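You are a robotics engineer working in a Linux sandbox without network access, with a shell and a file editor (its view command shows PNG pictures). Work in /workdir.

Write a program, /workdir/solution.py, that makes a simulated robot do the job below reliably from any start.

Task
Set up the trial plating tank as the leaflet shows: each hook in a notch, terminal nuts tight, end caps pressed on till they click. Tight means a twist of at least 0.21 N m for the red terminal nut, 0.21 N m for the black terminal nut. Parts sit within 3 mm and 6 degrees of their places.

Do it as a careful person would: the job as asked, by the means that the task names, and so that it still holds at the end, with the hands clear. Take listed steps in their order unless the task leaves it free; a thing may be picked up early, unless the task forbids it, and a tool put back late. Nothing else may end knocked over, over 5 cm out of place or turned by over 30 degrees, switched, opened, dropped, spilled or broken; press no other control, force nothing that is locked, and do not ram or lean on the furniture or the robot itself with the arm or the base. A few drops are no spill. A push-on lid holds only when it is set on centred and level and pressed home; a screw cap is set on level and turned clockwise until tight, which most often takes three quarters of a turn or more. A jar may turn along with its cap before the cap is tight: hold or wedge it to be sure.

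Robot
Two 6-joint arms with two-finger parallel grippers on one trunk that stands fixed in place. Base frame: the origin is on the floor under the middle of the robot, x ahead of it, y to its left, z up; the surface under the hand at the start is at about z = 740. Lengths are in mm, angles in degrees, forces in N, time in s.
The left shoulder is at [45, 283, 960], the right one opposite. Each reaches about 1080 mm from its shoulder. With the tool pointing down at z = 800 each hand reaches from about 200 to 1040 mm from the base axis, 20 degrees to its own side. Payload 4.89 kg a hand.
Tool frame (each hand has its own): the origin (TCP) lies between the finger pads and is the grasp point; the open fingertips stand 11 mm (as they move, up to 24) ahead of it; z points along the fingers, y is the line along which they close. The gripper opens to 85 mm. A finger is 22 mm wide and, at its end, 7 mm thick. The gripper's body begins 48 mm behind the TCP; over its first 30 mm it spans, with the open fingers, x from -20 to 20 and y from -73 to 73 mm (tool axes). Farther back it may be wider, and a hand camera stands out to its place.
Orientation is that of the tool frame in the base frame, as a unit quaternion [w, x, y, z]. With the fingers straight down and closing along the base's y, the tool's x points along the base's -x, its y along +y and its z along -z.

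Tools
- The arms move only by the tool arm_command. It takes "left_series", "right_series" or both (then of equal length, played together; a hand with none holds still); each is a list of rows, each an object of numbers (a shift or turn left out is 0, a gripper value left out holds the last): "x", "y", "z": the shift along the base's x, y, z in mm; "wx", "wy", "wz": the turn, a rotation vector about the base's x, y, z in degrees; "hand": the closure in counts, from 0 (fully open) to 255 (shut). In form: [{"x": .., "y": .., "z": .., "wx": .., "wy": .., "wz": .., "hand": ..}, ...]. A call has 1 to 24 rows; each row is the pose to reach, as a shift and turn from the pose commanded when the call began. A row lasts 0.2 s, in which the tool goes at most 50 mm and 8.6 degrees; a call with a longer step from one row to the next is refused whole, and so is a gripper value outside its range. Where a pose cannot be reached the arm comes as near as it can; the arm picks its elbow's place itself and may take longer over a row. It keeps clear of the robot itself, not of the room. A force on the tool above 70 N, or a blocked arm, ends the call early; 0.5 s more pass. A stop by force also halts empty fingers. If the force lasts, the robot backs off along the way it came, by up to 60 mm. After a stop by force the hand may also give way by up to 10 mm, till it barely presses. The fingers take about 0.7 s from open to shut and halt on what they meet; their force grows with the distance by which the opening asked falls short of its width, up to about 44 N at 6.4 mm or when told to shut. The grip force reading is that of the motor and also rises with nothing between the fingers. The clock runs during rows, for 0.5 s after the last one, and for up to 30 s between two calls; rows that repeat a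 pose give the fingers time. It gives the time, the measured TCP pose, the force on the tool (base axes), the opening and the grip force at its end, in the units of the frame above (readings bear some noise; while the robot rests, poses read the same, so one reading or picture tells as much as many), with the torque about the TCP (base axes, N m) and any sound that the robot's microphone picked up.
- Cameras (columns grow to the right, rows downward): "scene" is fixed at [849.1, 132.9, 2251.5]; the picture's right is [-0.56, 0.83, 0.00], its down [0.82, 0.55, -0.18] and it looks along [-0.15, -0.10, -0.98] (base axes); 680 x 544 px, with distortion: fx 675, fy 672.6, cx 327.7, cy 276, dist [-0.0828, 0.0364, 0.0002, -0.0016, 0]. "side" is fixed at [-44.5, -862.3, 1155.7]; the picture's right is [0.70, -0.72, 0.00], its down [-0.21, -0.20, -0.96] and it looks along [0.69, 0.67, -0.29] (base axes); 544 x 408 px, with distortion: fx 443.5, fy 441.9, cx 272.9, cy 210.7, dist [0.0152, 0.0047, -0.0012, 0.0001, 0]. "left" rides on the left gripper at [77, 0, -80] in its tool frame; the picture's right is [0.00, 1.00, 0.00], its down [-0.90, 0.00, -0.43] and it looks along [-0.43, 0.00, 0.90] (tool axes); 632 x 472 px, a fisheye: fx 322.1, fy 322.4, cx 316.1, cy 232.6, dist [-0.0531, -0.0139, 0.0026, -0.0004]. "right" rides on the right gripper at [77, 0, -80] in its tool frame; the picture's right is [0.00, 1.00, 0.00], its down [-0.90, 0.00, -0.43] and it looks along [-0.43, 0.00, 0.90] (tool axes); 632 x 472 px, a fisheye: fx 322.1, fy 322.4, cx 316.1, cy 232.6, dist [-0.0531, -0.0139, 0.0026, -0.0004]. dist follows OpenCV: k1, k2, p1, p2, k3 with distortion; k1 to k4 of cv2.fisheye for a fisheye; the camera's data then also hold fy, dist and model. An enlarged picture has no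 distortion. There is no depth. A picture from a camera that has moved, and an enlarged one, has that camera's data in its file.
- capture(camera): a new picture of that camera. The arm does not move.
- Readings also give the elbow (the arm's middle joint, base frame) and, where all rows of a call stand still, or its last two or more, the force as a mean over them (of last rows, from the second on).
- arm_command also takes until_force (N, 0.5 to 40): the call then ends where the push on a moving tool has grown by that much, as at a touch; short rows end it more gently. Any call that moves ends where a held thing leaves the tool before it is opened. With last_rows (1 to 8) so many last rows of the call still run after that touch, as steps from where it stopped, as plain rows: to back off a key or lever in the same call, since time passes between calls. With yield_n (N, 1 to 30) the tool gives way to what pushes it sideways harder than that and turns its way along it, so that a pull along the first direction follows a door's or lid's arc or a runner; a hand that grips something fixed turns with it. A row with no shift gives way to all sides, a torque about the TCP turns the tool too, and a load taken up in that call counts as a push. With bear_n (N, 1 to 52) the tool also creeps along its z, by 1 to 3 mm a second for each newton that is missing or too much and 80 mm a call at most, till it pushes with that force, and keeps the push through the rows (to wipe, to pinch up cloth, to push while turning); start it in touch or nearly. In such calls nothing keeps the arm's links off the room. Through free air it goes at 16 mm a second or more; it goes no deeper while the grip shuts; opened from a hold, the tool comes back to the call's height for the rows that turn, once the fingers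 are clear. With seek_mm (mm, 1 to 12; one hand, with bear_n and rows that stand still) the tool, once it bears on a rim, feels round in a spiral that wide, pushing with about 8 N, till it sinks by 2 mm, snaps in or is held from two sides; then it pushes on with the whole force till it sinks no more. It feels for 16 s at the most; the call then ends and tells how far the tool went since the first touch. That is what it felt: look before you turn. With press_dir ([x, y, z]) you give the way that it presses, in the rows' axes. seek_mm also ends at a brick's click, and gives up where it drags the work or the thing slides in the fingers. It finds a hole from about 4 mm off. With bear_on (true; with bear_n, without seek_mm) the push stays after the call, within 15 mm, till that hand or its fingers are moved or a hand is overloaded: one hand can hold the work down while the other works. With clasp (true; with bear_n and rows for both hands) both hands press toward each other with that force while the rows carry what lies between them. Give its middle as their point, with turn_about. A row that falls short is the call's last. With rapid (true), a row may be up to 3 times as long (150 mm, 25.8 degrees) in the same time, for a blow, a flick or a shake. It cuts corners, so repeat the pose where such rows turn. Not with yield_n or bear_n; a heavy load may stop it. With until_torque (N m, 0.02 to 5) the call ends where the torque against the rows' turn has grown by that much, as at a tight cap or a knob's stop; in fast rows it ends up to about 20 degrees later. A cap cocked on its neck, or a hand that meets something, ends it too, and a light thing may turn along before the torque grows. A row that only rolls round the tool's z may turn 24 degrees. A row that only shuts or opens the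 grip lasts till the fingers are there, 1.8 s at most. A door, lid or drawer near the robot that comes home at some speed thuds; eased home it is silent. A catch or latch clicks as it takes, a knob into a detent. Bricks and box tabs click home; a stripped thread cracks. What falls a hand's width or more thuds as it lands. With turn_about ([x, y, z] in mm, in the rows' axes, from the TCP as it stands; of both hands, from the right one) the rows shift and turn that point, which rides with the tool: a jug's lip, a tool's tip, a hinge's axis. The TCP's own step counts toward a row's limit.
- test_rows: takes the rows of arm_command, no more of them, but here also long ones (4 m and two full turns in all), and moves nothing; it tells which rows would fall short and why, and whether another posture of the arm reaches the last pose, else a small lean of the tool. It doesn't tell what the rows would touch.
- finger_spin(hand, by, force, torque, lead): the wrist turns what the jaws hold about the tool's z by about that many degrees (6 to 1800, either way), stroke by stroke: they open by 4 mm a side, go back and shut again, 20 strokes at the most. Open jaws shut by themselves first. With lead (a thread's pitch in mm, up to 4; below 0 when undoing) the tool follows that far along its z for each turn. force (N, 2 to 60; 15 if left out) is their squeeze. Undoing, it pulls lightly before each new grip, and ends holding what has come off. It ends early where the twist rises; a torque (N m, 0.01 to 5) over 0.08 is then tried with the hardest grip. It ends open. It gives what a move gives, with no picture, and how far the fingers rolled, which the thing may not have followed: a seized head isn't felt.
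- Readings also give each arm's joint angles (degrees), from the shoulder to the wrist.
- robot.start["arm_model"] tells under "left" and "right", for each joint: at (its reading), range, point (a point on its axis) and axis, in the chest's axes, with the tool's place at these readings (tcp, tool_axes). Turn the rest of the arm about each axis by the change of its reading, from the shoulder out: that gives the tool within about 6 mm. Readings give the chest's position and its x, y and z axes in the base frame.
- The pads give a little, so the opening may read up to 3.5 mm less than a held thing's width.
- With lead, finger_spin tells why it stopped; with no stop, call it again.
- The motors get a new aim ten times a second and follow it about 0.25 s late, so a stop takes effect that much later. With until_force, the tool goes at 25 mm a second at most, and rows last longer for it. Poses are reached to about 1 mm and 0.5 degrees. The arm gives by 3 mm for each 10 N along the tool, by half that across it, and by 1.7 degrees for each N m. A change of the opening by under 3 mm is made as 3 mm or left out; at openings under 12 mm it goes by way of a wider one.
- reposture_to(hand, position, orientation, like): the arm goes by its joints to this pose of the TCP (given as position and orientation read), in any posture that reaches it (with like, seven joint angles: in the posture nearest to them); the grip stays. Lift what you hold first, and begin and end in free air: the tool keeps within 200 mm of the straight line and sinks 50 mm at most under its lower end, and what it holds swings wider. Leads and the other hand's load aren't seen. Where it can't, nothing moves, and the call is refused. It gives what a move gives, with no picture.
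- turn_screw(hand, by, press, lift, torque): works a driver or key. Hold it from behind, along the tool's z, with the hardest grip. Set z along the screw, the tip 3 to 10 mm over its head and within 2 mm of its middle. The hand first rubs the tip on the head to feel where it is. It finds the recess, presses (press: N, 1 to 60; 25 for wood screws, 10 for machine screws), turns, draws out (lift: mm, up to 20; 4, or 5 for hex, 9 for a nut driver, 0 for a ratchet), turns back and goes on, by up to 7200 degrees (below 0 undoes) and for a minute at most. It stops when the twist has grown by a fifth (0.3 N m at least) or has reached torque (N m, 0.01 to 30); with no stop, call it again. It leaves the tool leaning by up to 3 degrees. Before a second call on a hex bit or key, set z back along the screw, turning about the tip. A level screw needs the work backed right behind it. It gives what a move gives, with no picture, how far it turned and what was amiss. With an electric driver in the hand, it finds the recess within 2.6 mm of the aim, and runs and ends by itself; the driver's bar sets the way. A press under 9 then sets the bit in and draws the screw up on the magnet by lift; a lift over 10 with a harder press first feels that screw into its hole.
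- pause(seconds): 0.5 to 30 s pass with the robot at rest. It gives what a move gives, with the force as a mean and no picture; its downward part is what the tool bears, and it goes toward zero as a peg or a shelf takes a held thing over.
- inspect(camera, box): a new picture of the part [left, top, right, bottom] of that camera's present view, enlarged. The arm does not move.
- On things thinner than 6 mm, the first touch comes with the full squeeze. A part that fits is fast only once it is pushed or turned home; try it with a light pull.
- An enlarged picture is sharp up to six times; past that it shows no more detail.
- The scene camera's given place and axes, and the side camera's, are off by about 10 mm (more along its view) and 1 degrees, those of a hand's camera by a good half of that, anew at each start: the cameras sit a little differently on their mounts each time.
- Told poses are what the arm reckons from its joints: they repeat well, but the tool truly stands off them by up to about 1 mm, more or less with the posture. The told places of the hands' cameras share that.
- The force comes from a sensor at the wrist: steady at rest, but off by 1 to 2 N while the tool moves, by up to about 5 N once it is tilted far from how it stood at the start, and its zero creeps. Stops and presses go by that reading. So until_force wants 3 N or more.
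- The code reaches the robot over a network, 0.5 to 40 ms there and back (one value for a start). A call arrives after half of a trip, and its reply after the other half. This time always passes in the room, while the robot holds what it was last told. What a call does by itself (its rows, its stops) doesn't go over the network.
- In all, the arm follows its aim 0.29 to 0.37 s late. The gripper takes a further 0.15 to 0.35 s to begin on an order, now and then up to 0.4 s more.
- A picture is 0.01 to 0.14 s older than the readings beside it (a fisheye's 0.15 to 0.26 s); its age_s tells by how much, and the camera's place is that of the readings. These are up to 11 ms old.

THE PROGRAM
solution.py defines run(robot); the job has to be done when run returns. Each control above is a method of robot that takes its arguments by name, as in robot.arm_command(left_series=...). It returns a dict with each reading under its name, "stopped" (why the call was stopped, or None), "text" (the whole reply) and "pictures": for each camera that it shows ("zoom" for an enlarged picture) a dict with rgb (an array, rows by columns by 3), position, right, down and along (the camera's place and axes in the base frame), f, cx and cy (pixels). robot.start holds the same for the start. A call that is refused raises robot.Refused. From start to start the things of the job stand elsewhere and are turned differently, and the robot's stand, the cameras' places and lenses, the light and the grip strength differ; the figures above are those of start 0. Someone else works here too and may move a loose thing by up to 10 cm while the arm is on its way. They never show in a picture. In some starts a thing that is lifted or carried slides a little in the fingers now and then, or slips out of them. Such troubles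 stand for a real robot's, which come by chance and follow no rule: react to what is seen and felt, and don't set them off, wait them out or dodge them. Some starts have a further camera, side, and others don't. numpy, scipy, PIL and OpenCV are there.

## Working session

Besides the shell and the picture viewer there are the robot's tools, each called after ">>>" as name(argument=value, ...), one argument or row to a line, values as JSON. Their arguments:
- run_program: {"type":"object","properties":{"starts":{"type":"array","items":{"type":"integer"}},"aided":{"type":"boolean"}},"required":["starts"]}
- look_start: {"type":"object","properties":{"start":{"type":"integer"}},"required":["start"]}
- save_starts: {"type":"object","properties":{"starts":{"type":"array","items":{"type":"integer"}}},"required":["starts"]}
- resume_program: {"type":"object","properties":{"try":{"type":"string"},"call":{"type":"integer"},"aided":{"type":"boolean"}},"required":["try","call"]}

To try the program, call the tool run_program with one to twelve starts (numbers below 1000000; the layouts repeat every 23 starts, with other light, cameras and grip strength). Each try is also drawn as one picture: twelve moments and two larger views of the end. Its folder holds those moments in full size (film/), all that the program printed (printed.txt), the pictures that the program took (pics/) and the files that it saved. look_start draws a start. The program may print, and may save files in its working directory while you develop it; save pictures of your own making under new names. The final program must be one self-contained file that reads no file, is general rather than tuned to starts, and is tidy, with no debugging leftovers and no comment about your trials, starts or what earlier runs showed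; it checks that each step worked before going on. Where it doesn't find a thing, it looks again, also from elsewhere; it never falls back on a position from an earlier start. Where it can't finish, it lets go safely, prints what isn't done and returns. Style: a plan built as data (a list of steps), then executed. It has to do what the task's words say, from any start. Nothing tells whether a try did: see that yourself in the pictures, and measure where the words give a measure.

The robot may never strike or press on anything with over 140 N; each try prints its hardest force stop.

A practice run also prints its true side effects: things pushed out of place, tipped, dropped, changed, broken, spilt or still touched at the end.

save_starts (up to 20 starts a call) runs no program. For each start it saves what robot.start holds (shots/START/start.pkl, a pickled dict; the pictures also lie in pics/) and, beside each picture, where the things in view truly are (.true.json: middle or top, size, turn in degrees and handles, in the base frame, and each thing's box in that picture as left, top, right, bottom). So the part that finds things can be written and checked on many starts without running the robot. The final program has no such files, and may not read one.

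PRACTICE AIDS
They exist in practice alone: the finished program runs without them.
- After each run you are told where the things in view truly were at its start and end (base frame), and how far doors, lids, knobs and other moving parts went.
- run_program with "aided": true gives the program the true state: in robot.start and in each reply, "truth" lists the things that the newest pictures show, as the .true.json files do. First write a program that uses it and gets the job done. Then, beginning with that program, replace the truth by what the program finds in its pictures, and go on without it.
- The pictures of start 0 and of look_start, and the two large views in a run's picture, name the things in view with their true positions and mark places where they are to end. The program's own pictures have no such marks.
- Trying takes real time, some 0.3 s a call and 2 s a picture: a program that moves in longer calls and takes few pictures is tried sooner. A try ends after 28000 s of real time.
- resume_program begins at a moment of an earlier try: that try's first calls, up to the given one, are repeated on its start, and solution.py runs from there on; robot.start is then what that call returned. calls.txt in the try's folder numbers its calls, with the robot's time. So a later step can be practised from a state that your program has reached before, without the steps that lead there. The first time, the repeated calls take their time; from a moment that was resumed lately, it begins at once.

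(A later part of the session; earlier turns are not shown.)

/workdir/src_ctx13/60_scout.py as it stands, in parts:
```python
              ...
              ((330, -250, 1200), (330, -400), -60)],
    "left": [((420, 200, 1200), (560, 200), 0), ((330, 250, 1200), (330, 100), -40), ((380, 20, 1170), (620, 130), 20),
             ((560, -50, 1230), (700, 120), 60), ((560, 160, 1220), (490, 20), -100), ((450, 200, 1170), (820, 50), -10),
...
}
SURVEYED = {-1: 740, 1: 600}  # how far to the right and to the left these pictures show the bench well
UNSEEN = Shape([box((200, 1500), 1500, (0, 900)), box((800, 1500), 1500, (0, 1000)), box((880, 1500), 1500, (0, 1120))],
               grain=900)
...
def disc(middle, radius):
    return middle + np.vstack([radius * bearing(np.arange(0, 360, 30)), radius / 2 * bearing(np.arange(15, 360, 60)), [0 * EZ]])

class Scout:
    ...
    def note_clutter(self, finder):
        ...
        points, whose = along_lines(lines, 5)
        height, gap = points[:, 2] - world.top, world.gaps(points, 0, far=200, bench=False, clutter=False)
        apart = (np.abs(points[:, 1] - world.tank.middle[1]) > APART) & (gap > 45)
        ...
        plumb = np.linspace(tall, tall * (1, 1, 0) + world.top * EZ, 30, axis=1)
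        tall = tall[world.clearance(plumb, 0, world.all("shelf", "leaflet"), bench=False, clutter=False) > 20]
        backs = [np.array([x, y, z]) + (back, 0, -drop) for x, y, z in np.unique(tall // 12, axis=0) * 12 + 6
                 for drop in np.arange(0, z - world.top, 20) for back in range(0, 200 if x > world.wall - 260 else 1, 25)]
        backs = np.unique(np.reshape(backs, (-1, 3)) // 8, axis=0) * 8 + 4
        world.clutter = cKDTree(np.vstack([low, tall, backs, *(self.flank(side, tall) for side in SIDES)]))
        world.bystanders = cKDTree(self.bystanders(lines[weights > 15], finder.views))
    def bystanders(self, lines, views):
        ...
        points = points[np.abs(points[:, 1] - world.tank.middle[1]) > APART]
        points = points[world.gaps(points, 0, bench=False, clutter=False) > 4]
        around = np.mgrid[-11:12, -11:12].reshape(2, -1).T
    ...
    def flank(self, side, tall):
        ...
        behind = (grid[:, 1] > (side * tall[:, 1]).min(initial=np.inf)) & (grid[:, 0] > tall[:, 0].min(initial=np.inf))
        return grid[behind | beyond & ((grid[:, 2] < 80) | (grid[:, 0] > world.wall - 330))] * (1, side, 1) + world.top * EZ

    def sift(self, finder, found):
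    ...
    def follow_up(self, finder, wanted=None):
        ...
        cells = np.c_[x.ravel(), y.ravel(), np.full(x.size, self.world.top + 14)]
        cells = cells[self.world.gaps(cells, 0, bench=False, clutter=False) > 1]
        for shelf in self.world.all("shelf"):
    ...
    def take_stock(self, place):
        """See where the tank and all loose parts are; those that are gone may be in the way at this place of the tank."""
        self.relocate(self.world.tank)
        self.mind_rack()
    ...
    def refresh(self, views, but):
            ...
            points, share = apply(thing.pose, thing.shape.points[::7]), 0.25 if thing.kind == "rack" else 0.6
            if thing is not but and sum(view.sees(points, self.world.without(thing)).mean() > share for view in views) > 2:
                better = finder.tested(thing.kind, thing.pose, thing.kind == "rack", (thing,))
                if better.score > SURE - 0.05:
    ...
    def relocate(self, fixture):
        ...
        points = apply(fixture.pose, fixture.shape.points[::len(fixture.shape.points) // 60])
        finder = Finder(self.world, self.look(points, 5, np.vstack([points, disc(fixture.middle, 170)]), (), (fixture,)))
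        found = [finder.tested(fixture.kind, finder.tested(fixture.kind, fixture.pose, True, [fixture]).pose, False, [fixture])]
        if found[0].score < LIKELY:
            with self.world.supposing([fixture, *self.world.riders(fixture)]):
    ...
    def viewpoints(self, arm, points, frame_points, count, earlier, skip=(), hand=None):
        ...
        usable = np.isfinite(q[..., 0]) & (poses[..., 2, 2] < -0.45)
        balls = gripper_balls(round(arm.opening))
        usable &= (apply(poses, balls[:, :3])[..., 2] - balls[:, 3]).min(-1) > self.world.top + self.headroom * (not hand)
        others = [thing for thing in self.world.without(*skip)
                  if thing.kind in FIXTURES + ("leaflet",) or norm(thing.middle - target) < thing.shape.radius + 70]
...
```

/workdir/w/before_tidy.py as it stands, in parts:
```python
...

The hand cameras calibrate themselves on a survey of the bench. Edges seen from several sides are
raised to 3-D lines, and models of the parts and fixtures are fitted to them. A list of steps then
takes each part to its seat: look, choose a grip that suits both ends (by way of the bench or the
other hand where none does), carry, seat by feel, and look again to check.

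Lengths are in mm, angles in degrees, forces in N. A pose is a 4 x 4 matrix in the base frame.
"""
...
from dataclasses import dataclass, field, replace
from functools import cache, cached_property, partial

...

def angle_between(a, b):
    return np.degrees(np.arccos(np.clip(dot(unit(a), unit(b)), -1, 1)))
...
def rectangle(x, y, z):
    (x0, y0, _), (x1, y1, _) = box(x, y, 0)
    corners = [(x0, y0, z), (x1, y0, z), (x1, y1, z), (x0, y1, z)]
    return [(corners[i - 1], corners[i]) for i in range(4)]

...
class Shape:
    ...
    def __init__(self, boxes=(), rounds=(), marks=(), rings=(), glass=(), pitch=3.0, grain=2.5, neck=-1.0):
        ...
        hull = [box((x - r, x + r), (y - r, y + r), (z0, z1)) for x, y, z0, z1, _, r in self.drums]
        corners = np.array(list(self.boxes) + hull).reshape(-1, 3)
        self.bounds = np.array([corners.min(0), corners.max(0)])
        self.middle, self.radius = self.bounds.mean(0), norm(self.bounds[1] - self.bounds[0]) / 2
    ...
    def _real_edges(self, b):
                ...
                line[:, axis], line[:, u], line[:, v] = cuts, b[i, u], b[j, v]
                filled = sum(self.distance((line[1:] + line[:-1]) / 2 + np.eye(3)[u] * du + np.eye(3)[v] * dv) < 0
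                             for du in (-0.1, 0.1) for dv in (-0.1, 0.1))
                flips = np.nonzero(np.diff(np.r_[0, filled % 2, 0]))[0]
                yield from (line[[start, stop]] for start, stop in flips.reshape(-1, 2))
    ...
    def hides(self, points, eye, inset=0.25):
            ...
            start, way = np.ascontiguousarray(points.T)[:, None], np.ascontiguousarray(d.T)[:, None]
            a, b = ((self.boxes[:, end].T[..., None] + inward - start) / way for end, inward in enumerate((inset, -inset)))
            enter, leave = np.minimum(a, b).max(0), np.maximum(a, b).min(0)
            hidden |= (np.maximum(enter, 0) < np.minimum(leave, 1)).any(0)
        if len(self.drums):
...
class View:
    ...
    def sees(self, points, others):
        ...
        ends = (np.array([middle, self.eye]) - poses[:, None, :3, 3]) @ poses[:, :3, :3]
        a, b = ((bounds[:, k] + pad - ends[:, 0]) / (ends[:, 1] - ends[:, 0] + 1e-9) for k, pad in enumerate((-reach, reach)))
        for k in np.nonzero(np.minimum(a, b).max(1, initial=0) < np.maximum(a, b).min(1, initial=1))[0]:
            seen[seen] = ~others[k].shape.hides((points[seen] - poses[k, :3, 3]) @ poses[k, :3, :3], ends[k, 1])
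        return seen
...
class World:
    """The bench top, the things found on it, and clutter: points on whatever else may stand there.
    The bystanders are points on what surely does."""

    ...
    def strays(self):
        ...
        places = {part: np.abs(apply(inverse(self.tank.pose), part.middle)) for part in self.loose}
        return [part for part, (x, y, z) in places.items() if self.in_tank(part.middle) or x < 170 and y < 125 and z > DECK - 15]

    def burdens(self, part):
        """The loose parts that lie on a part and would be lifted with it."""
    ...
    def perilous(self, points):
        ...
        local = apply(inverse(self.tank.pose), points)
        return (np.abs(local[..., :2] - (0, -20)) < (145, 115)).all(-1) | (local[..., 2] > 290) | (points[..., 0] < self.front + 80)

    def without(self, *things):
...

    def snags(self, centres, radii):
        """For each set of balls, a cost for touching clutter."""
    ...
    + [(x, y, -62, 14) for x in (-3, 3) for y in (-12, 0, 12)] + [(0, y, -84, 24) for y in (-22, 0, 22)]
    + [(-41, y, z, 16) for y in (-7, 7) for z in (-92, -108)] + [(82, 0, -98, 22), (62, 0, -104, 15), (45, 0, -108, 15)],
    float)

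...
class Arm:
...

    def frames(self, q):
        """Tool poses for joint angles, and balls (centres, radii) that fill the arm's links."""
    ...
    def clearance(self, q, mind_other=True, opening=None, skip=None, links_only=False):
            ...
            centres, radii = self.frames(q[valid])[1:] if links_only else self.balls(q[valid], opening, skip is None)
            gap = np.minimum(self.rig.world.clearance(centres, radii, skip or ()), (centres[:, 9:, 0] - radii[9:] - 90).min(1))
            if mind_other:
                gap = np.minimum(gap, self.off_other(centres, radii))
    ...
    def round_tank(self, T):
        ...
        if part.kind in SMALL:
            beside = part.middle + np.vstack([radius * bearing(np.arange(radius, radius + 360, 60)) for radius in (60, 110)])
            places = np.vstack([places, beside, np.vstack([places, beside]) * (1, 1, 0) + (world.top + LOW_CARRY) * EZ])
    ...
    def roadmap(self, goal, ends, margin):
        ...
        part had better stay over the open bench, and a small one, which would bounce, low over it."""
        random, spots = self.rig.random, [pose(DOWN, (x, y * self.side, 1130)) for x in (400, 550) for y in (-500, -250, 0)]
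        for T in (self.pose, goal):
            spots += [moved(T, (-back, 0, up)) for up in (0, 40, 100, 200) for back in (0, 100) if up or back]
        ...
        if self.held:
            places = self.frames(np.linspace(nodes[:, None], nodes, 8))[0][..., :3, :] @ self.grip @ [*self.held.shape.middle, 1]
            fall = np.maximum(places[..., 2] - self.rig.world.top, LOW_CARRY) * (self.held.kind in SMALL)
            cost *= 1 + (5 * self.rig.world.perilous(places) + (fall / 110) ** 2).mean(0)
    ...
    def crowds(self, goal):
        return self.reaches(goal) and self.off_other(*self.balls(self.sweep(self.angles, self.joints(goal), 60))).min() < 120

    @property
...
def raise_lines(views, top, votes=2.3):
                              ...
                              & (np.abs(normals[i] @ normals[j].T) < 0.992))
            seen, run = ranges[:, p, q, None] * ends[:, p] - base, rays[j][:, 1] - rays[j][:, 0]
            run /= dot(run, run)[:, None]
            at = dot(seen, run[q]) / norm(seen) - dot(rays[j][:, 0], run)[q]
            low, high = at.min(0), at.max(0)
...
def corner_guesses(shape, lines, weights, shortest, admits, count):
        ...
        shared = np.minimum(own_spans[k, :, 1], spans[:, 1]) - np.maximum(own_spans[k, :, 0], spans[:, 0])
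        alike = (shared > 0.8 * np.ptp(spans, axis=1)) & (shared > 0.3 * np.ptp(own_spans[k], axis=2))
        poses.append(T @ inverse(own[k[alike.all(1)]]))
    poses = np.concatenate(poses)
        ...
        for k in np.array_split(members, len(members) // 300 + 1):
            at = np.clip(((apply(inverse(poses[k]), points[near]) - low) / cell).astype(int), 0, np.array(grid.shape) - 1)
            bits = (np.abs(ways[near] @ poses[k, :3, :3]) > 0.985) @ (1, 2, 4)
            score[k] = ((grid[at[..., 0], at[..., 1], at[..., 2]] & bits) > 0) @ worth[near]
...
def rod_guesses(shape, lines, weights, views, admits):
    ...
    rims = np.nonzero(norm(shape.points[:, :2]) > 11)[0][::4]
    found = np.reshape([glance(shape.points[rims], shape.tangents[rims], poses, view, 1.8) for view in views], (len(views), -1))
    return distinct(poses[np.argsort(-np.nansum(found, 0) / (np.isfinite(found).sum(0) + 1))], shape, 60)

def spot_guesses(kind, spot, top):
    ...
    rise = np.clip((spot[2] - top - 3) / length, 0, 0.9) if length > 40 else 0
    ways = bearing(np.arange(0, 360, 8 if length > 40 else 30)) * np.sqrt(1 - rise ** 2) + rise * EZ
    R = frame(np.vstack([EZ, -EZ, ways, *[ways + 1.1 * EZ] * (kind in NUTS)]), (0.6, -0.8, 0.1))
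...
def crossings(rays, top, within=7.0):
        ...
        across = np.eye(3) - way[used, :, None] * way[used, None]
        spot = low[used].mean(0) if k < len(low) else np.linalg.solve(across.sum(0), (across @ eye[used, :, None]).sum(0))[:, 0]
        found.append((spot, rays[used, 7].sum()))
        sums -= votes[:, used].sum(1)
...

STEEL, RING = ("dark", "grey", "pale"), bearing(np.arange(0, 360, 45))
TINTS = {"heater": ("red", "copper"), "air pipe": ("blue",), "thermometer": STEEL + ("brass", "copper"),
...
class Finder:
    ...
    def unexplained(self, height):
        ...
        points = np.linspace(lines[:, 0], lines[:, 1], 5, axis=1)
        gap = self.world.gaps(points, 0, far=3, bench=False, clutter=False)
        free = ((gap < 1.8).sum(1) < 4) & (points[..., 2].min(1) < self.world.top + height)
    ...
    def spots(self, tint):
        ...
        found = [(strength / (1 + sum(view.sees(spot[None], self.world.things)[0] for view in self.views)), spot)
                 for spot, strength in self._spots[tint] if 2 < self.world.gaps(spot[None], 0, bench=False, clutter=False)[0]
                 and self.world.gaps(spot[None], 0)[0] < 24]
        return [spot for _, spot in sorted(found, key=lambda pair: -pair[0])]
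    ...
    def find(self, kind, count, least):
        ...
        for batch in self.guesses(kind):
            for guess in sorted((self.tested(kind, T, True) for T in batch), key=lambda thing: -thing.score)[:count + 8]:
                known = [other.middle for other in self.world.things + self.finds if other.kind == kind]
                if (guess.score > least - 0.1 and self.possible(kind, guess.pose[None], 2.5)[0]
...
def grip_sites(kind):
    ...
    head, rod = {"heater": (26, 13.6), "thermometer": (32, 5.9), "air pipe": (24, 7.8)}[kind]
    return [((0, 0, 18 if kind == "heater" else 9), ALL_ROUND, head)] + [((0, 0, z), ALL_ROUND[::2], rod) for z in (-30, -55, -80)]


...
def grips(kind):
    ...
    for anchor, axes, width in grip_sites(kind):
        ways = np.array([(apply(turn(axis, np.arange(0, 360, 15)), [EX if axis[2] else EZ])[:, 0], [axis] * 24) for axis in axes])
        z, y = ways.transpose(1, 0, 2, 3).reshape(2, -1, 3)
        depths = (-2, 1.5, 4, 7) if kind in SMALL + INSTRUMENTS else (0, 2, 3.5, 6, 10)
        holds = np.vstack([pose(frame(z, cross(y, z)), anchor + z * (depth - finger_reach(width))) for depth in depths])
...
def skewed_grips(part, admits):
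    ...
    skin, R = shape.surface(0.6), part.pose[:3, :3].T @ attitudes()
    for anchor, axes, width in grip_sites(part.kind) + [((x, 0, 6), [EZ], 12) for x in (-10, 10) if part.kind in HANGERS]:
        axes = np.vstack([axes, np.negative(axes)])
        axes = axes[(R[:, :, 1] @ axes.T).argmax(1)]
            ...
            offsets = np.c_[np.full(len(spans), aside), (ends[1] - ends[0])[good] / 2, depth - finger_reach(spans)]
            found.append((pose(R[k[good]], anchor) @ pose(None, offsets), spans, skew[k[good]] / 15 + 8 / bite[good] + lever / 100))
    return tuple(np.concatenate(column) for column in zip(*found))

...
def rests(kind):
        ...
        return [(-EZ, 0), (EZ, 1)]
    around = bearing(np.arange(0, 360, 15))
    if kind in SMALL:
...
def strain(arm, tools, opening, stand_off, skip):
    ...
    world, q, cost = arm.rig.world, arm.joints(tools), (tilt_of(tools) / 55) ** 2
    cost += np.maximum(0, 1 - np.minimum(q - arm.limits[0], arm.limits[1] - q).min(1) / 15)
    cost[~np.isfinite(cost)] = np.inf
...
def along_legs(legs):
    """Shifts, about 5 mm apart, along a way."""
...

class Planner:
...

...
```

```bash
cd /workdir && cp -r src src_pretidy && cd w && cat > e2.py <<'E'
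import re
from ed import sub
def rx(f,a,b):
    p='/workdir/src/'+f+'.py'; s=open(p).read(); t,n=re.subn(a,b,s); open(p,'w').write(t); return n

# ---- head
sub('00_head','''The hand cameras calibrate themselves on a survey of the bench. Edges seen from several sides are
raised to 3-D lines, and models of the parts and fixtures are fitted to them. A list of steps then
takes each part to its seat: look, choose a grip that suits both ends (by way of the bench or the
other hand where none does), carry, seat by feel, and look again to check.
''','''The hand cameras calibrate themselves on a survey of the bench. Edges seen from several sides are
raised to 3-D lines, and models of the parts and fixtures are fitted to them. The list of steps at
the end of this file, PLAN, then takes each part to its seat: look, choose a grip that suits both
ends (by way of the bench or the other hand where none does), carry, seat by feel, and look again
to check. A part that has been moved or has slipped out of the fingers is looked for and fetched.
''')
sub('00_head','''def angle_between(a, b):''','''def compass(step, first=0):
    """Level directions all round, so many degrees apart."""
    return bearing(first + np.arange(0, 360, step))


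def angle_between(a, b):''')

# ---- shapes
sub('10_shape','''    corners = [(x0, y0, z), (x1, y0, z), (x1, y1, z), (x0, y1, z)]
    return [(corners[i - 1], corners[i]) for i in range(4)]''','''    ends = [(x0, y0, z), (x1, y0, z), (x1, y1, z), (x0, y1, z)]
    return [(ends[i - 1], ends[i]) for i in range(4)]''')
sub('10_shape','''        corners = np.array(list(self.boxes) + hull).reshape(-1, 3)
        self.bounds = np.array([corners.min(0), corners.max(0)])''','''        extremes = np.array(list(self.boxes) + hull).reshape(-1, 3)
        self.bounds = np.array([extremes.min(0), extremes.max(0)])''')
sub('10_shape','''                filled = sum(self.distance((line[1:] + line[:-1]) / 2 + np.eye(3)[u] * du + np.eye(3)[v] * dv) < 0
                             for du in (-0.1, 0.1) for dv in (-0.1, 0.1))
                flips = np.nonzero(np.diff(np.r_[0, filled % 2, 0]))[0]''','''                solid = sum(self.distance((line[1:] + line[:-1]) / 2 + np.eye(3)[u] * du + np.eye(3)[v] * dv) < 0
                            for du in (-0.1, 0.1) for dv in (-0.1, 0.1))
                flips = np.nonzero(np.diff(np.r_[0, solid % 2, 0]))[0]''')
sub('10_shape','''            a, b = ((self.boxes[:, end].T[..., None] + inward - start) / way for end, inward in enumerate((inset, -inset)))
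''','''            a, b = ((self.boxes[:, end].T[..., None] + inward - start) / way
                    for end, inward in enumerate((inset, -inset)))
''')
sub('20_fit','''        a, b = ((bounds[:, k] + pad - ends[:, 0]) / (ends[:, 1] - ends[:, 0] + 1e-9) for k, pad in enumerate((-reach, reach)))
''','''        a, b = ((bounds[:, k] + pad - ends[:, 0]) / (ends[:, 1] - ends[:, 0] + 1e-9)
                for k, pad in enumerate((-reach, reach)))
''')

# ---- world
sub('30_world','''    """The bench top, the things found on it, and clutter: points on whatever else may stand there.
    The bystanders are points on what surely does."""''','''    """The bench top and the things found on it. Of whatever else is there, clutter holds the points
    where something may stand, and bystanders those where something surely does."""''')
sub('30_world','''        return [part for part, (x, y, z) in places.items() if self.in_tank(part.middle) or x < 170 and y < 125 and z > DECK - 15]
''','''        return [part for part, (x, y, z) in places.items()
                if self.in_tank(part.middle) or x < 170 and y < 125 and z > DECK - 15]
''')
sub('30_world','''        return (np.abs(local[..., :2] - (0, -20)) < (145, 115)).all(-1) | (local[..., 2] > 290) | (points[..., 0] < self.front + 80)
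''','''        over_tank = (np.abs(local[..., :2] - (0, -20)) < (145, 115)).all(-1)
        return over_tank | (local[..., 2] > 290) | (points[..., 0] < self.front + 80)
''')
sub('30_world','''    def snags(self, centres, radii):''','''    def distance(self, points, skip=(), far=30.0):
        """From each point to the nearest thing that has been found."""
        return self.gaps(points, 0, skip, far, bench=False, clutter=False)

    def snags(self, centres, radii):''')

# ---- arm
sub('40_arm','''    + [(-41, y, z, 16) for y in (-7, 7) for z in (-92, -108)] + [(82, 0, -98, 22), (62, 0, -104, 15), (45, 0, -108, 15)],
    float)''','''    + [(-41, y, z, 16) for y in (-7, 7) for z in (-92, -108)]
    + [(82, 0, -98, 22), (62, 0, -104, 15), (45, 0, -108, 15)], float)''')
sub('40_arm','''            gap = np.minimum(self.rig.world.clearance(centres, radii, skip or ()), (centres[:, 9:, 0] - radii[9:] - 90).min(1))
''','''            off_trunk = (centres[:, 9:, 0] - radii[9:] - 90).min(1)
            gap = np.minimum(self.rig.world.clearance(centres, radii, skip or ()), off_trunk)
''')
sub('40_arm','radius * bearing(np.arange(radius, radius + 360, 60))','radius * compass(60, radius)')
sub('40_arm','''        random, spots = self.rig.random, [pose(DOWN, (x, y * self.side, 1130)) for x in (400, 550) for y in (-500, -250, 0)]
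''','''        random = self.rig.random
        spots = [pose(DOWN, (x, y * self.side, 1130)) for x in (400, 550) for y in (-500, -250, 0)]
''')
sub('40_arm','''            places = self.frames(np.linspace(nodes[:, None], nodes, 8))[0][..., :3, :] @ self.grip @ [*self.held.shape.middle, 1]
''','''            tools = self.frames(np.linspace(nodes[:, None], nodes, 8))[0]
            places = tools[..., :3, :] @ self.grip @ [*self.held.shape.middle, 1]
''')
sub('40_arm','''        return self.reaches(goal) and self.off_other(*self.balls(self.sweep(self.angles, self.joints(goal), 60))).min() < 120
''','''        """Does the direct way to a pose lead near the other arm?"""
        q = self.joints(goal)
        return np.isfinite(q[0]) and self.off_other(*self.balls(self.sweep(self.angles, q, 60))).min() < 120
''')
sub('40_arm','''    def frames(self, q):''','''    def tension(self, q, within):
        """A cost of up to 1 for joint angles that come within so many degrees of their limits."""
        return np.maximum(0, 1 - np.minimum(q - self.limits[0], self.limits[1] - q).min(1) / within)

    def frames(self, q):''')

# ---- lines
print(rx('50_lines',r'\balike\b','likeness'))
sub('50_lines','''        for k in np.nonzero((likeness.argmax(0)[partner] == np.arange(len(a))) & (best > 0.9)
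''','''        for k in np.nonzero((likeness.argmax(0)[partner] == np.arange(len(a))) & (best > 0.9)
''')
sub('50_lines','''            seen, run = ranges[:, p, q, None] * ends[:, p] - base, rays[j][:, 1] - rays[j][:, 0]
            run /= dot(run, run)[:, None]
            at = dot(seen, run[q]) / norm(seen) - dot(rays[j][:, 0], run)[q]''','''            seen, course = ranges[:, p, q, None] * ends[:, p] - base, rays[j][:, 1] - rays[j][:, 0]
            course /= dot(course, course)[:, None]
            at = dot(seen, course[q]) / norm(seen) - dot(rays[j][:, 0], course)[q]''')

# ---- detect
sub('55_detect','''        alike = (shared > 0.8 * np.ptp(spans, axis=1)) & (shared > 0.3 * np.ptp(own_spans[k], axis=2))
        poses.append(T @ inverse(own[k[alike.all(1)]]))''','''        matching = (shared > 0.8 * np.ptp(spans, axis=1)) & (shared > 0.3 * np.ptp(own_spans[k], axis=2))
        poses.append(T @ inverse(own[k[matching.all(1)]]))''')
sub('55_detect','''            at = np.clip(((apply(inverse(poses[k]), points[near]) - low) / cell).astype(int), 0, np.array(grid.shape) - 1)
''','''            at = ((apply(inverse(poses[k]), points[near]) - low) / cell).astype(int).clip(0, np.array(grid.shape) - 1)
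''')
sub('55_detect','''    found = np.reshape([glance(shape.points[rims], shape.tangents[rims], poses, view, 1.8) for view in views], (len(views), -1))
''','''    found = [glance(shape.points[rims], shape.tangents[rims], poses, view, 1.8) for view in views]
    found = np.reshape(found, (len(views), -1))
''')
sub('55_detect','''        spot = low[used].mean(0) if k < len(low) else np.linalg.solve(across.sum(0), (across @ eye[used, :, None]).sum(0))[:, 0]
''','''        spot = (low[used].mean(0) if k < len(low)
                else np.linalg.solve(across.sum(0), (across @ eye[used, :, None]).sum(0))[:, 0])
''')
sub('55_detect','''                 for spot, strength in self._spots[tint] if 2 < self.world.gaps(spot[None], 0, bench=False, clutter=False)[0]
                 and self.world.gaps(spot[None], 0)[0] < 24]''','''                 for spot, strength in self._spots[tint]
                 if self.world.distance(spot[None])[0] > 2 and self.world.gaps(spot[None], 0)[0] < 24]''')
sub('55_detect','gap = self.world.gaps(points, 0, far=3, bench=False, clutter=False)','gap = self.world.distance(points, far=3)')
sub('55_detect','''            for guess in sorted((self.tested(kind, T, True) for T in batch), key=lambda thing: -thing.score)[:count + 8]:
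''','''            rough = [self.tested(kind, T, True) for T in batch]
            for guess in sorted(rough, key=lambda thing: -thing.score)[:count + 8]:
''')
sub('55_detect','bearing(np.arange(0, 360, 8 if length > 40 else 30))','compass(8 if length > 40 else 30)')
sub('55_detect','bearing(np.arange(0, 360, 45))','compass(45)')

# ---- scout
p='/workdir/src/60_scout.py'; s=open(p).read()
a=s.index('    "left": ['); b=s.index('}\nSURVEYED')
items=eval('{'+s[a:b]+'}')['left']
rows=[', '.join(map(repr,items[i:i+2])) for i in range(0,len(items),2)]
open(p,'w').write(s[:a]+'    "left": ['+',\n             '.join(rows)+'],\n'+s[b:])
sub('60_scout','radius * bearing(np.arange(0, 360, 30)), radius / 2 * bearing(np.arange(15, 360, 60))','radius * compass(30), radius / 2 * compass(60, 15)')
sub('60_scout','world.gaps(points, 0, far=200, bench=False, clutter=False)','world.distance(points, far=200)')
sub('60_scout','''world.clearance(plumb, 0, world.all("shelf", "leaflet"), bench=False, clutter=False) > 20''','''world.distance(plumb, world.all("shelf", "leaflet")).min(1) > 20''')
sub('60_scout','''                 for drop in np.arange(0, z - world.top, 20) for back in range(0, 200 if x > world.wall - 260 else 1, 25)]
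''','''                 for drop in np.arange(0, z - world.top, 20)
                 for back in range(0, 200 if x > world.wall - 260 else 1, 25)]
''')
sub('60_scout','world.gaps(points, 0, bench=False, clutter=False) > 4','world.distance(points) > 4')
sub('60_scout','self.world.gaps(cells, 0, bench=False, clutter=False) > 1','self.world.distance(cells) > 1')
sub('60_scout','''        return grid[behind | beyond & ((grid[:, 2] < 80) | (grid[:, 0] > world.wall - 330))] * (1, side, 1) + world.top * EZ
''','''        beyond &= (grid[:, 2] < 80) | (grid[:, 0] > world.wall - 330)
        return grid[behind | beyond] * (1, side, 1) + world.top * EZ
''')
sub('60_scout','''        """See where the tank and all loose parts are; those that are gone may be in the way at this place of the tank."""
''','''        """See where the tank and all loose parts are; any that are gone may be at this place of the tank."""
''')
sub('60_scout','''            if thing is not but and sum(view.sees(points, self.world.without(thing)).mean() > share for view in views) > 2:
''','''            others = self.world.without(thing)
            if thing is not but and sum(view.sees(points, others).mean() > share for view in views) > 2:
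''')
sub('60_scout','''        finder = Finder(self.world, self.look(points, 5, np.vstack([points, disc(fixture.middle, 170)]), (), (fixture,)))
        found = [finder.tested(fixture.kind, finder.tested(fixture.kind, fixture.pose, True, [fixture]).pose, False, [fixture])]
''','''        finder = Finder(self.world, self.look(points, 5, np.vstack([points, disc(fixture.middle, 170)]), (), [fixture]))
        rough = finder.tested(fixture.kind, fixture.pose, True, [fixture])
        found = [finder.tested(fixture.kind, rough.pose, False, [fixture])]
''')
sub('60_scout','''        balls = gripper_balls(round(arm.opening))
        usable &= (apply(poses, balls[:, :3])[..., 2] - balls[:, 3]).min(-1) > self.world.top + self.headroom * (not hand)
''','''        balls, floor = gripper_balls(round(arm.opening)), self.world.top + self.headroom * (not hand)
        usable &= (apply(poses, balls[:, :3])[..., 2] - balls[:, 3]).min(-1) > floor
''')

# ---- grips
sub('70_grips','''    return [((0, 0, 18 if kind == "heater" else 9), ALL_ROUND, head)] + [((0, 0, z), ALL_ROUND[::2], rod) for z in (-30, -55, -80)]
''','''    return ([((0, 0, 18 if kind == "heater" else 9), ALL_ROUND, head)]
            + [((0, 0, z), ALL_ROUND[::2], rod) for z in (-30, -55, -80)])
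''')
sub('70_grips','''        ways = np.array([(apply(turn(axis, np.arange(0, 360, 15)), [EX if axis[2] else EZ])[:, 0], [axis] * 24) for axis in axes])
''','''        ways = np.array([(apply(turn(axis, np.arange(0, 360, 15)), [EX if axis[2] else EZ])[:, 0], [axis] * 24)
                         for axis in axes])
''')
sub('70_grips','''    for anchor, axes, width in grip_sites(part.kind) + [((x, 0, 6), [EZ], 12) for x in (-10, 10) if part.kind in HANGERS]:
''','''    hook_ends = [((x, 0, 6), [EZ], 12) for x in (-10, 10) if part.kind in HANGERS]
    for anchor, axes, width in grip_sites(part.kind) + hook_ends:
''')
sub('70_grips','''            found.append((pose(R[k[good]], anchor) @ pose(None, offsets), spans, skew[k[good]] / 15 + 8 / bite[good] + lever / 100))
''','''            cost = skew[k[good]] / 15 + 8 / bite[good] + lever / 100
            found.append((pose(R[k[good]], anchor) @ pose(None, offsets), spans, cost))
''')
sub('70_grips','around = bearing(np.arange(0, 360, 15))','around = compass(15)')
sub('70_grips','''    cost += np.maximum(0, 1 - np.minimum(q - arm.limits[0], arm.limits[1] - q).min(1) / 15)
''','''    cost += arm.tension(q, 15)
''')
sub('70_grips','''    corners = np.cumsum(legs, 0)
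    return np.vstack([np.linspace(a, b, int(norm(b - a) / 5) + 2)[1:] for a, b in zip([0 * EZ, *corners], corners)])''','''    ends = np.cumsum(legs, 0)
    return np.vstack([np.linspace(a, b, int(norm(b - a) / 5) + 2)[1:] for a, b in zip([0 * EZ, *ends], ends)])''')
sub('70_grips','''        free[free] = self.world.clearance(apply(tools[free], balls[:, :3]), balls[:, 3], self.skip, 3, clutter=False) > -12
''','''        centres = apply(tools[free], balls[:, :3])
        free[free] = self.world.clearance(centres, balls[:, 3], self.skip, 3, clutter=False) > -12
''')
sub('70_grips','''            self._takers[arm] = sorted(itertools.islice(found, 120 if self.part.kind in BARS else 14), key=lambda pair: pair[0])
''','''            enough = itertools.islice(found, 120 if self.part.kind in BARS else 14)
            self._takers[arm] = sorted(enough, key=lambda pair: pair[0])
''')
sub('70_grips','''                if share_well(hold, width, theirs, taker.width, margin) and share_well(theirs, taker.width, hold, width, margin):
                    tries += 1
                    strain, where = self.meeting(arm, hold, width, theirs, taker.width)
                    if np.isfinite(strain):
                        return Move(cost + PASS_COST + strain, "pass", self.part, arm.other, where, theirs, taker.width)
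''','''                if (share_well(hold, width, theirs, taker.width, margin)
                        and share_well(theirs, taker.width, hold, width, margin)):
                    tries += 1
                    effort, where = self.meeting(arm, hold, width, theirs, taker.width)
                    if np.isfinite(effort):
                        return Move(cost + PASS_COST + effort, "pass", self.part, arm.other, where, theirs, taker.width)
''')
sub('70_grips','''                q = one.joints(tools)
                cost += 0.1 * (tilt_of(tools) / 55) ** 2 + np.maximum(0, 1 - np.minimum(q - one.limits[0], one.limits[1] - q).min(1) / 20)
''','''                cost += 0.1 * (tilt_of(tools) / 55) ** 2 + one.tension(one.joints(tools), 20)
''')
sub('70_grips','''                    gap = np.minimum(gap, one.clearance(one.joints(poses[k] @ its @ shift(z=-back)), False, size + GAPE, self.skip))
''','''                    q = one.joints(poses[k] @ its @ shift(z=-back))
                    gap = np.minimum(gap, one.clearance(q, False, size + GAPE, self.skip))
''')
sub('70_grips','''        nearest = max(350, self.world.front + 100)
        cells = np.array([(nearest + x, y, self.world.top + 8) for x in range(0, 170, 25) for y in range(-500, 500, 25)])
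        room = [replace(thing, pose=thing.home).distance(cells) for thing in self.world.things if thing.home is not None]
        room = np.min([*room, self.world.gaps(cells, 0, self.skip, 150, bench=False)], 0)
''','''        world, nearest = self.world, max(350, self.world.front + 100)
        cells = np.array([(nearest + x, y, world.top + 8) for x in range(0, 170, 25) for y in range(-500, 500, 25)])
        room = [replace(thing, pose=thing.home).distance(cells) for thing in world.things if thing.home is not None]
        room = np.min([*room, world.gaps(cells, 0, self.skip, 150, bench=False)], 0)
''')
sub('70_grips','''        cost += 0.15 * np.maximum(0, 30 - self.world.clearance(apply(poses, shape.sparse_skin), 0, self.skip, bench=False))
''','''        room = self.world.clearance(apply(poses, shape.sparse_skin), 0, self.skip, bench=False)
        cost += 0.15 * np.maximum(0, 30 - room)
''')
sub('70_grips','''        return Move(cost.min(), "rest", self.part, arm, poses[cost.argmin()], hold, width) if np.isfinite(cost.min()) else NO_MOVE
''','''        best = Move(cost.min(), "rest", self.part, arm, poses[cost.argmin()], hold, width)
        return best if np.isfinite(best.cost) else NO_MOVE
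''')
sub('70_grips','''        return [thing for thing in self.world.all("stand", "tank") if self.part.kind in INSTRUMENTS and thing.distance(rod).min() < -1.5]
''','''        return [thing for thing in self.world.all("stand", "tank")
                if self.part.kind in INSTRUMENTS and thing.distance(rod).min() < -1.5]
''')
sub('70_grips','''        ways = [[lift * EZ] for lift in (70, 140)] + [[3 * EZ, run * lengthwise, 70 * EZ] for run in (50, 130)]
        ways += [[rise * EZ, run * way, lift * EZ] for run in (12, 40, 90, 160) for rise in (4, 22, 50) for lift in (70, 140)
                 for way in bearing(heading(nearest.pose) + np.arange(0, 360, 30))]
''','''        ways = [[lift * EZ] for lift in (70, 140)] + [[3 * EZ, aside * lengthwise, 70 * EZ] for aside in (50, 130)]
        ways += [[rise * EZ, aside * way, lift * EZ] for aside in (12, 40, 90, 160) for rise in (4, 22, 50)
                 for lift in (70, 140) for way in compass(30, heading(nearest.pose))]
''')
sub('70_grips','''            skin, shifts, loose = self.part.skin, along_legs(legs), self.world.loose
            skip, cost = [self.part, *loose, *self.holders], np.inf
            allowed = self.world.clearance(skin, 0, skip, 2, bench=False, clutter=False) - 1
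            if (self.world.clearance(skin + shifts[-1], 0, self.skip, 12) > 10
                    and self.world.clearance(skin + shifts[:, None], 0, skip, 2, bench=False, clutter=False).min() > allowed):
                brushed = self.world.clearance(skin + shifts[:, None], 0, [self.part, *self.world.without(*loose)], 2,
                                               bench=False, clutter=False).min() < -1
''','''            world, skin, loose = self.world, self.part.skin, self.world.loose
            swept, skip, cost = skin + along_legs(legs)[:, None], [self.part, *loose, *self.holders], np.inf
            if (world.clearance(swept[-1], 0, self.skip, 12) > 10
                    and world.distance(swept, skip, 2).min() > world.distance(skin, skip, 2).min() - 1):
                brushed = world.distance(swept, [self.part, *world.without(*loose)], 2).min() < -1
''')
sub('70_grips','''        tool, balls, best = self.part.pose @ hold, gripper_balls(width, True), (np.inf, None)
        skip, outline = [self.part, *self.world.loose], np.vstack([self.part.skin, apply(tool, balls[:, :3])])
''','''        world, tool, balls, best = self.world, self.part.pose @ hold, gripper_balls(width, True), (np.inf, None)
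        skip, outline = [self.part, *world.loose], np.vstack([self.part.skin, apply(tool, balls[:, :3])])
''')
sub('70_grips','''            tools = moved(tool, shifts[::-2])
            cost += max(0, self.world.intrusion(outline + shifts[:, None], 0).max() - self.world.intrusion(outline, 0))
            if (cost < best[0] and arm.reaches(tools).all() and arm.clearance(arm.joints(tools[:1]), False, width, self.skip)[0] > 4
                    and self.world.clearance(apply(tools, balls[:, :3]), balls[:, 3], skip, 3, clutter=False).min() > 0.2
                    and not (self.skewed and self.world.clearance(turned_skin + shifts[shifts[:, 2] > 55, None], 0, skip, 3,
                                                                  bench=False, clutter=False).min(initial=3) < 1)):
''','''            tools, aloft = moved(tool, shifts[::-2]), shifts[shifts[:, 2] > 55, None]
            cost += max(0, world.intrusion(outline + shifts[:, None], 0).max() - world.intrusion(outline, 0))
            if (cost < best[0] and arm.reaches(tools).all()
                    and arm.clearance(arm.joints(tools[:1]), False, width, self.skip)[0] > 4
                    and world.clearance(apply(tools, balls[:, :3]), balls[:, 3], skip, 3, clutter=False).min() > 0.2
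                    and not (self.skewed and world.distance(turned_skin + aloft, skip, 3).min(initial=3) < 1)):
''')
sub('70_grips','''                cost += 3 * np.abs(tools[k, 2, 1]) * (abs(self.part.pose[2, 2]) < 0.3) + self.mistrust(self.holds[numbers[k]])
''','''                cost += 3 * np.abs(tools[k, 2, 1]) * lying + self.mistrust(self.holds[numbers[k]])
''')
sub('70_grips','''        options, tools = [], self.part.pose @ self.holds[numbers]
''','''        options, tools, lying = [], self.part.pose @ self.holds[numbers], abs(self.part.pose[2, 2]) < 0.3
''')
sub('70_grips','''        least_onward = np.where(self.suits(self.holds, self.widths), 0, PASS_COST) if self.step else np.full(len(tools), REST_COST)
''','''        least_onward = (np.where(self.suits(self.holds, self.widths), 0, PASS_COST) if self.step
                        else np.full(len(tools), REST_COST))
''')
sub('70_grips','''                if not opens_round(self.part.shape, hold[None], width + gape, 1)[0] or any(
                        one is arm and dot(hold[:3, :3], other[:3, :3]).min() > 0.99 and norm(hold[:3, 3] - other[:3, 3]) < 9
                        for one, other in tried):
''','''                if not opens_round(self.part.shape, hold[None], width + gape, 1)[0] or any(
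                        dot(hold[:3, :3], other[:3, :3]).min() > 0.99 and norm(hold[:3, 3] - other[:3, 3]) < 9
                        for one, other in tried if one is arm):
''')
sub('70_grips','''                    best = cheapest([best, Move(cost + onwards[likeness] + extra, "pick", self.part, arm, self.part.pose, hold,
                                                width, gape, way_out=way_out, skewed=self.skewed)])
''','''                    move = Move(cost + onwards[likeness] + extra, "pick", self.part, arm, self.part.pose, hold, width,
                                gape, way_out=way_out, skewed=self.skewed)
                    best = cheapest([best, move])
''')

# ---- room
sub('75_room','''    "rack": [((x, y, 103), EY, 14) for x in (0, -45, 45) for y in (-33, 33)] + [((x, 0, 100), EX, 10) for x in (-113, 113)],
    "tank": [((0, -101.4, 106), EY, 5.8), ((0, 81.1, 113), EY, 47.1), ((-126, 0.7, 113), EX, 38), ((126, 0.7, 113), EX, 38)],
''','''    "rack": [*(((x, y, 103), EY, 14) for x in (0, -45, 45) for y in (-33, 33)),
             *(((x, 0, 100), EX, 10) for x in (-113, 113))],
    "tank": [((0, -101.4, 106), EY, 5.8), ((0, 81.1, 113), EY, 47.1), *(((x, 0.7, 113), EX, 38) for x in (-126, 126))],
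''')
sub('75_room','world.clearance(skin, 0, [*skip, *world.loose], 5, bench=False, clutter=False).min()','world.distance(skin, [*skip, *world.loose], 5).min()')
sub('75_room','''    swept = sum(fixture.shape.distance(apply(inverse(poses), part.skin)).min() < min(fixture.distance(part.skin).min(), 1) - 1.5
                for part in world.loose if part not in riders)
    cost = SLIDE_COST + norm(way) / 100 + 3 * swept + 2 * (world.snags(skin, 3) + world.intrusion(skin, 3)).max() + (fixture.kind == "tank")
''','''    swept = sum(fixture.shape.distance(apply(inverse(poses), part.skin)).min()
                < min(fixture.distance(part.skin).min(), 1) - 1.5 for part in world.loose if part not in riders)
    risk = (world.snags(skin, 3) + world.intrusion(skin, 3)).max()
    cost = SLIDE_COST + norm(way) / 100 + 3 * swept + 2 * risk + (fixture.kind == "tank")
''')
sub('75_room','20 * bearing(np.arange(0, 360, 45))','20 * compass(45)')
sub('75_room','for way in bearing(np.arange(0, 360, 90)) for distance','for way in compass(90) for distance')
sub('75_room','''    slides = [sliding(rig, fixture, goal) for fixture, goal in goals
              if apply(goal, fixture.shape.skin)[:, 0].min() > min(max(300, world.front + 20), fixture.skin[:, 0].min() - 1)]
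''','''    edge = max(300, world.front + 20)
    slides = [sliding(rig, fixture, goal) for fixture, goal in goals
              if apply(goal, fixture.shape.skin)[:, 0].min() > min(edge, fixture.skin[:, 0].min() - 1)]
''')
sub('75_room','for other in world.loose if other is not part and other not in waiting}','for other in world.loose if other not in (part, *waiting)}')
sub('75_room','''"""Does the move lift a bar so far from its middle, for the depth of its bite, that it would swing in the fingers?"""''','''"""Does the move lift a bar so far from its middle, for its bite, that it would swing in the fingers?"""''')
sub('75_room','''    gaps = partial(world.clearance, radii=0, skip=[bar], far=2, bench=False, clutter=False)
    for run, way in itertools.product((45, 25, 11), bearing(heading(bar.pose) + np.arange(0, 360, 90))):
        legs = [2 * EZ, run * way, -2 * EZ]
        shifts = along_legs(legs)
        if (np.isfinite(strain(move.arm, moved(bar.pose @ move.hold, shifts), move.width + move.gape, None, [bar])).all()
                and gaps(bar.skin + shifts[:, None]).min() > min(gaps(bar.skin), 0) - 1):
            with world.supposing():
                bar.pose = moved(bar.pose, run * way)
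''','''    tool, allowed = bar.pose @ move.hold, world.distance(bar.skin, [bar], 2).min(initial=0) - 1
    for aside, way in itertools.product((45, 25, 11), compass(90, heading(bar.pose))):
        legs = [2 * EZ, aside * way, -2 * EZ]
        shifts = along_legs(legs)
        if (np.isfinite(strain(move.arm, moved(tool, shifts), move.width + move.gape, None, [bar])).all()
                and world.distance(bar.skin + shifts[:, None], [bar], 2).min() > allowed):
            with world.supposing():
                bar.pose = moved(bar.pose, aside * way)
''')
sub('00_head','cache, cached_property, partial','cache, cached_property')

# ---- inspect
sub('78_inspect','''    swings = np.arange(-30, 31, 10) if part.kind in SMALL else np.arange(-60, 61, 4)
    swung, found = pads @ turn(EY, swings) @ inverse(pads) @ part.pose, np.zeros((len(swings), len(shifts)))
''','''    angles = np.arange(-30, 31, 10) if part.kind in SMALL else np.arange(-60, 61, 4)
    swung, found = pads @ turn(EY, angles) @ inverse(pads) @ part.pose, np.zeros((len(angles), len(shifts)))
''')
sub('78_inspect','''        found[k] += np.nan_to_num(glance(points[inner], tangents[inner], moved(T, shifts), view, 1.8)) / (1 + 10 / (inner.sum() + 0.1))
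''','''        worth = np.nan_to_num(glance(points[inner], tangents[inner], moved(T, shifts), view, 1.8))
        found[k] += worth / (1 + 10 / (inner.sum() + 0.1))
''')
sub('78_inspect','''ON_BENCH, LEVEL = (4, 4, 0.7, 1, 1, 5), (4, 4, 0.05, 0.01, 0.01, 1)
''','''# How far a fit may stray along and about the axes
ON_BENCH, IN_HAND = (4, 4, 0.7, 1, 1, 5), (2, 0.7, 1, 1, 3, 1)
LEVEL, NEARLY_STILL = (4, 4, 0.05, 0.01, 0.01, 1), (1, 1, 0.05, 0.01, 0.01, 0.1)
''')
sub('78_inspect','CLOSING_IN, (2, 0.7, 1, 1, 3, 1), arm.pose','CLOSING_IN, IN_HAND, arm.pose')
sub('78_inspect','CLOSING_IN[1:], (1, 1, 0.05, 0.01, 0.01, 0.1), pivot','CLOSING_IN[1:], NEARLY_STILL, pivot')
sub('78_inspect','''        angle = angle_between(local[:3, 2], EZ) if len(step.turns) > 2 else min(differ(local, turn(EZ, a))[1] for a in step.turns)
''','''        angle = (angle_between(local[:3, 2], EZ) if len(step.turns) > 2
                 else min(differ(local, turn(EZ, a))[1] for a in step.turns))
''')
sub('78_inspect','''"""Is a part in its seat? Looks from further sides if these views leave a doubt; if amiss, it counts as loose."""''','''"""Is a part in its seat? Looks from further sides if these views leave a doubt. If not, it counts as loose."""''')

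# ---- work
sub('80_work','1.5 * bearing(np.arange(0, 360, 90)), 2.7 * bearing(np.arange(30, 390, 60))','1.5 * compass(90), 2.7 * compass(60, 30)')
sub('80_work','''            seats = arm.firm and arm.held.kind == step.kind and not (self.done(step) or self.world.strays or self.baffled)
''','''            due = arm.held.kind == step.kind and not self.done(step)
            seats = arm.firm and due and not (self.world.strays or self.baffled)
''')
sub('80_work','''"""No move was found: see whether the parts and the clutter lie otherwise than thought, or find further parts."""''','''"""No move was found: see if the parts and the clutter lie otherwise than thought, or find further parts."""''')
sub('80_work','''            if (part.kind == step.kind or step is CLEAR and part in self.cramped) and fixture.distance(part.middle)[0] < 160:
''','''            wanted = part.kind == step.kind or step is CLEAR and part in self.cramped
            if wanted and fixture.distance(part.middle)[0] < 160:
''')
sub('80_work','arm, part, spot = move.arm, move.part, move.pose[:3, 3]','arm, spot = move.arm, move.pose[:3, 3]')
sub('80_work','def hand_over(self, move, step):','def hand_over(self, move, _step):')
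sub('80_work','def put_down(self, move, step):','def put_down(self, move, _step):')
E
python3 e2.py && cd .. && python3 w/mk.py && python3 w/lint.py;  for f in src/*.py; do awk -v f=$(basename $f .py) 'length>120{print f":"FNR"|"$0}' $f; done; grep -n "bench=False, clutter=False\|bearing(np.arange\|partial" src/*.py | cut -c1-170
```

```text
4
3111 lines
unused []
hand_over unused {'_step'}
put_down unused {'_step'}
src/30_world.py:109:        return self.gaps(points, 0, skip, far, bench=False, clutter=False)
src/70_grips.py:5:ALL_ROUND = bearing(np.arange(0, 180, 15))
src/70_grips.py:192:        gap[gap > 0] = world.clearance(centres[gap > 0], balls[:, 3], skip, 5, bench=False, clutter=False)
```

```bash
cd /workdir/w && export OMP_NUM_THREADS=1 OPENBLAS_NUM_THREADS=1; sed -e "s#^open('/workdir/w/_sol.py','w').write(mk.source())##" -e "s#from _sol import#from before_tidy import#" -e "s#import _sol as sol#import before_tidy as sol#" lib.py > lib_old.py
cat > q33.py <<'E'
import sys
exec('from %s import *'%sys.argv[1])
def D(m): return 'none' if not m.action else (m.action,m.part.kind,m.arm.name,round(float(m.cost),4),m.hold.round(2).sum(),m.pose.round(2).sum(),None if m.way_out is None else m.way_out.round(2).sum())
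d=glob.glob('/workdir/runs/031_start122')[0]
rig,V=loadrun(d); views=V['over'][:42]; calibrate(rig.arms,views); print(rig.arms[0].mount.round(4).sum())
sc=Scout(rig); f=Finder(rig.world,views)
for kind in FIXTURES[:-1]: f.find(kind,1,LIKELY)
sc.harvest(f,LIKELY); f.find('cradle',1,0.39); sc.note_clutter(f)
print([(t.kind,t.middle.round(2).tolist(),round(t.score,3)) for t in rig.world.things], rig.world.clutter.n, rig.world.bystanders.n)
for run in ('031_start122','031_start115','031_start105'):
    rig=at(run,170); rig.world.things=[t for t in world_run(run).world.things]
    for a in rig.arms: place_arm(a,a.home,85); a.held=None
    sc=Scout(rig)
    for part in rig.world.loose:
        step=next(s for s in PLAN if s.kind==part.kind)
        m=Planner(rig,part,step).picking(); print(run,D(m),D(centring(rig,uncovering(rig,m))))
        if m.cost>FAIR: print('  room',D(making_room(rig,part)))
        if m.action:
            try: print('  ',m.arm.route(part.pose@m.hold@shift(z=-70)).round(2).sum(), m.arm.crowds(part.pose@m.hold))
            except Setback as e: print(e)
    p=rig.world.loose[3]; print(np.sum(sc.viewpoints(rig.arms[0],disc(p.middle,40),disc(p.middle,40),4,[])[0]).round(3))
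    r=rig.world.all('rack')[0]; print(D(sliding(rig,r,r.pose@shift(-60))),D(sliding(rig,rig.world.tank,rig.world.tank.pose@shift(y=-60))))
    print([hemmed_in(rig,p) for p in rig.world.loose], rig.world.perilous(np.random.default_rng(1).random((200,3))*(900,600,400)+(200,-300,740)).sum())
print(probes('cap',5).round(3).sum(0),probes('cap',5)[[2,7]])
E
(python3 q33.py lib > /tmp/new.txt 2>&1 &  python3 q33.py lib_old > /tmp/old.txt 2>&1; wait); wc /tmp/new.txt /tmp/old.txt; diff /tmp/new.txt /tmp/old.txt && echo same; tail -5 /tmp/new.txt | cut -c1-300
```

```text
  127  1241 15903 /tmp/new.txt
  127  1241 15903 /tmp/old.txt
  254  2482 31806 total
same
6796.038
('slide', 'rack', 'right', 6.6003, np.float64(13.5), np.float64(991.4799999999998), None) ('slide', 'tank', 'right', 7.6, np.float64(29.060000000000002), np.float64(1258.4400000000003), None)
[np.False_, np.False_, np.False_, np.False_, np.False_, np.False_, np.False_, True, np.False_, np.False_, np.False_, np.False_, np.False_, np.False_, np.False_, np.False_, np.False_, np.False_, np.False_] 100
[0. 0. 0.] [[ 0.    1.5   0.  ]
 [-2.34  1.35  0.  ]]
```

```bash
cd /workdir && python3 w/lib.py; python3 w/mk.py w/trace.py w/x1.py
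```

```text
3275 lines
```

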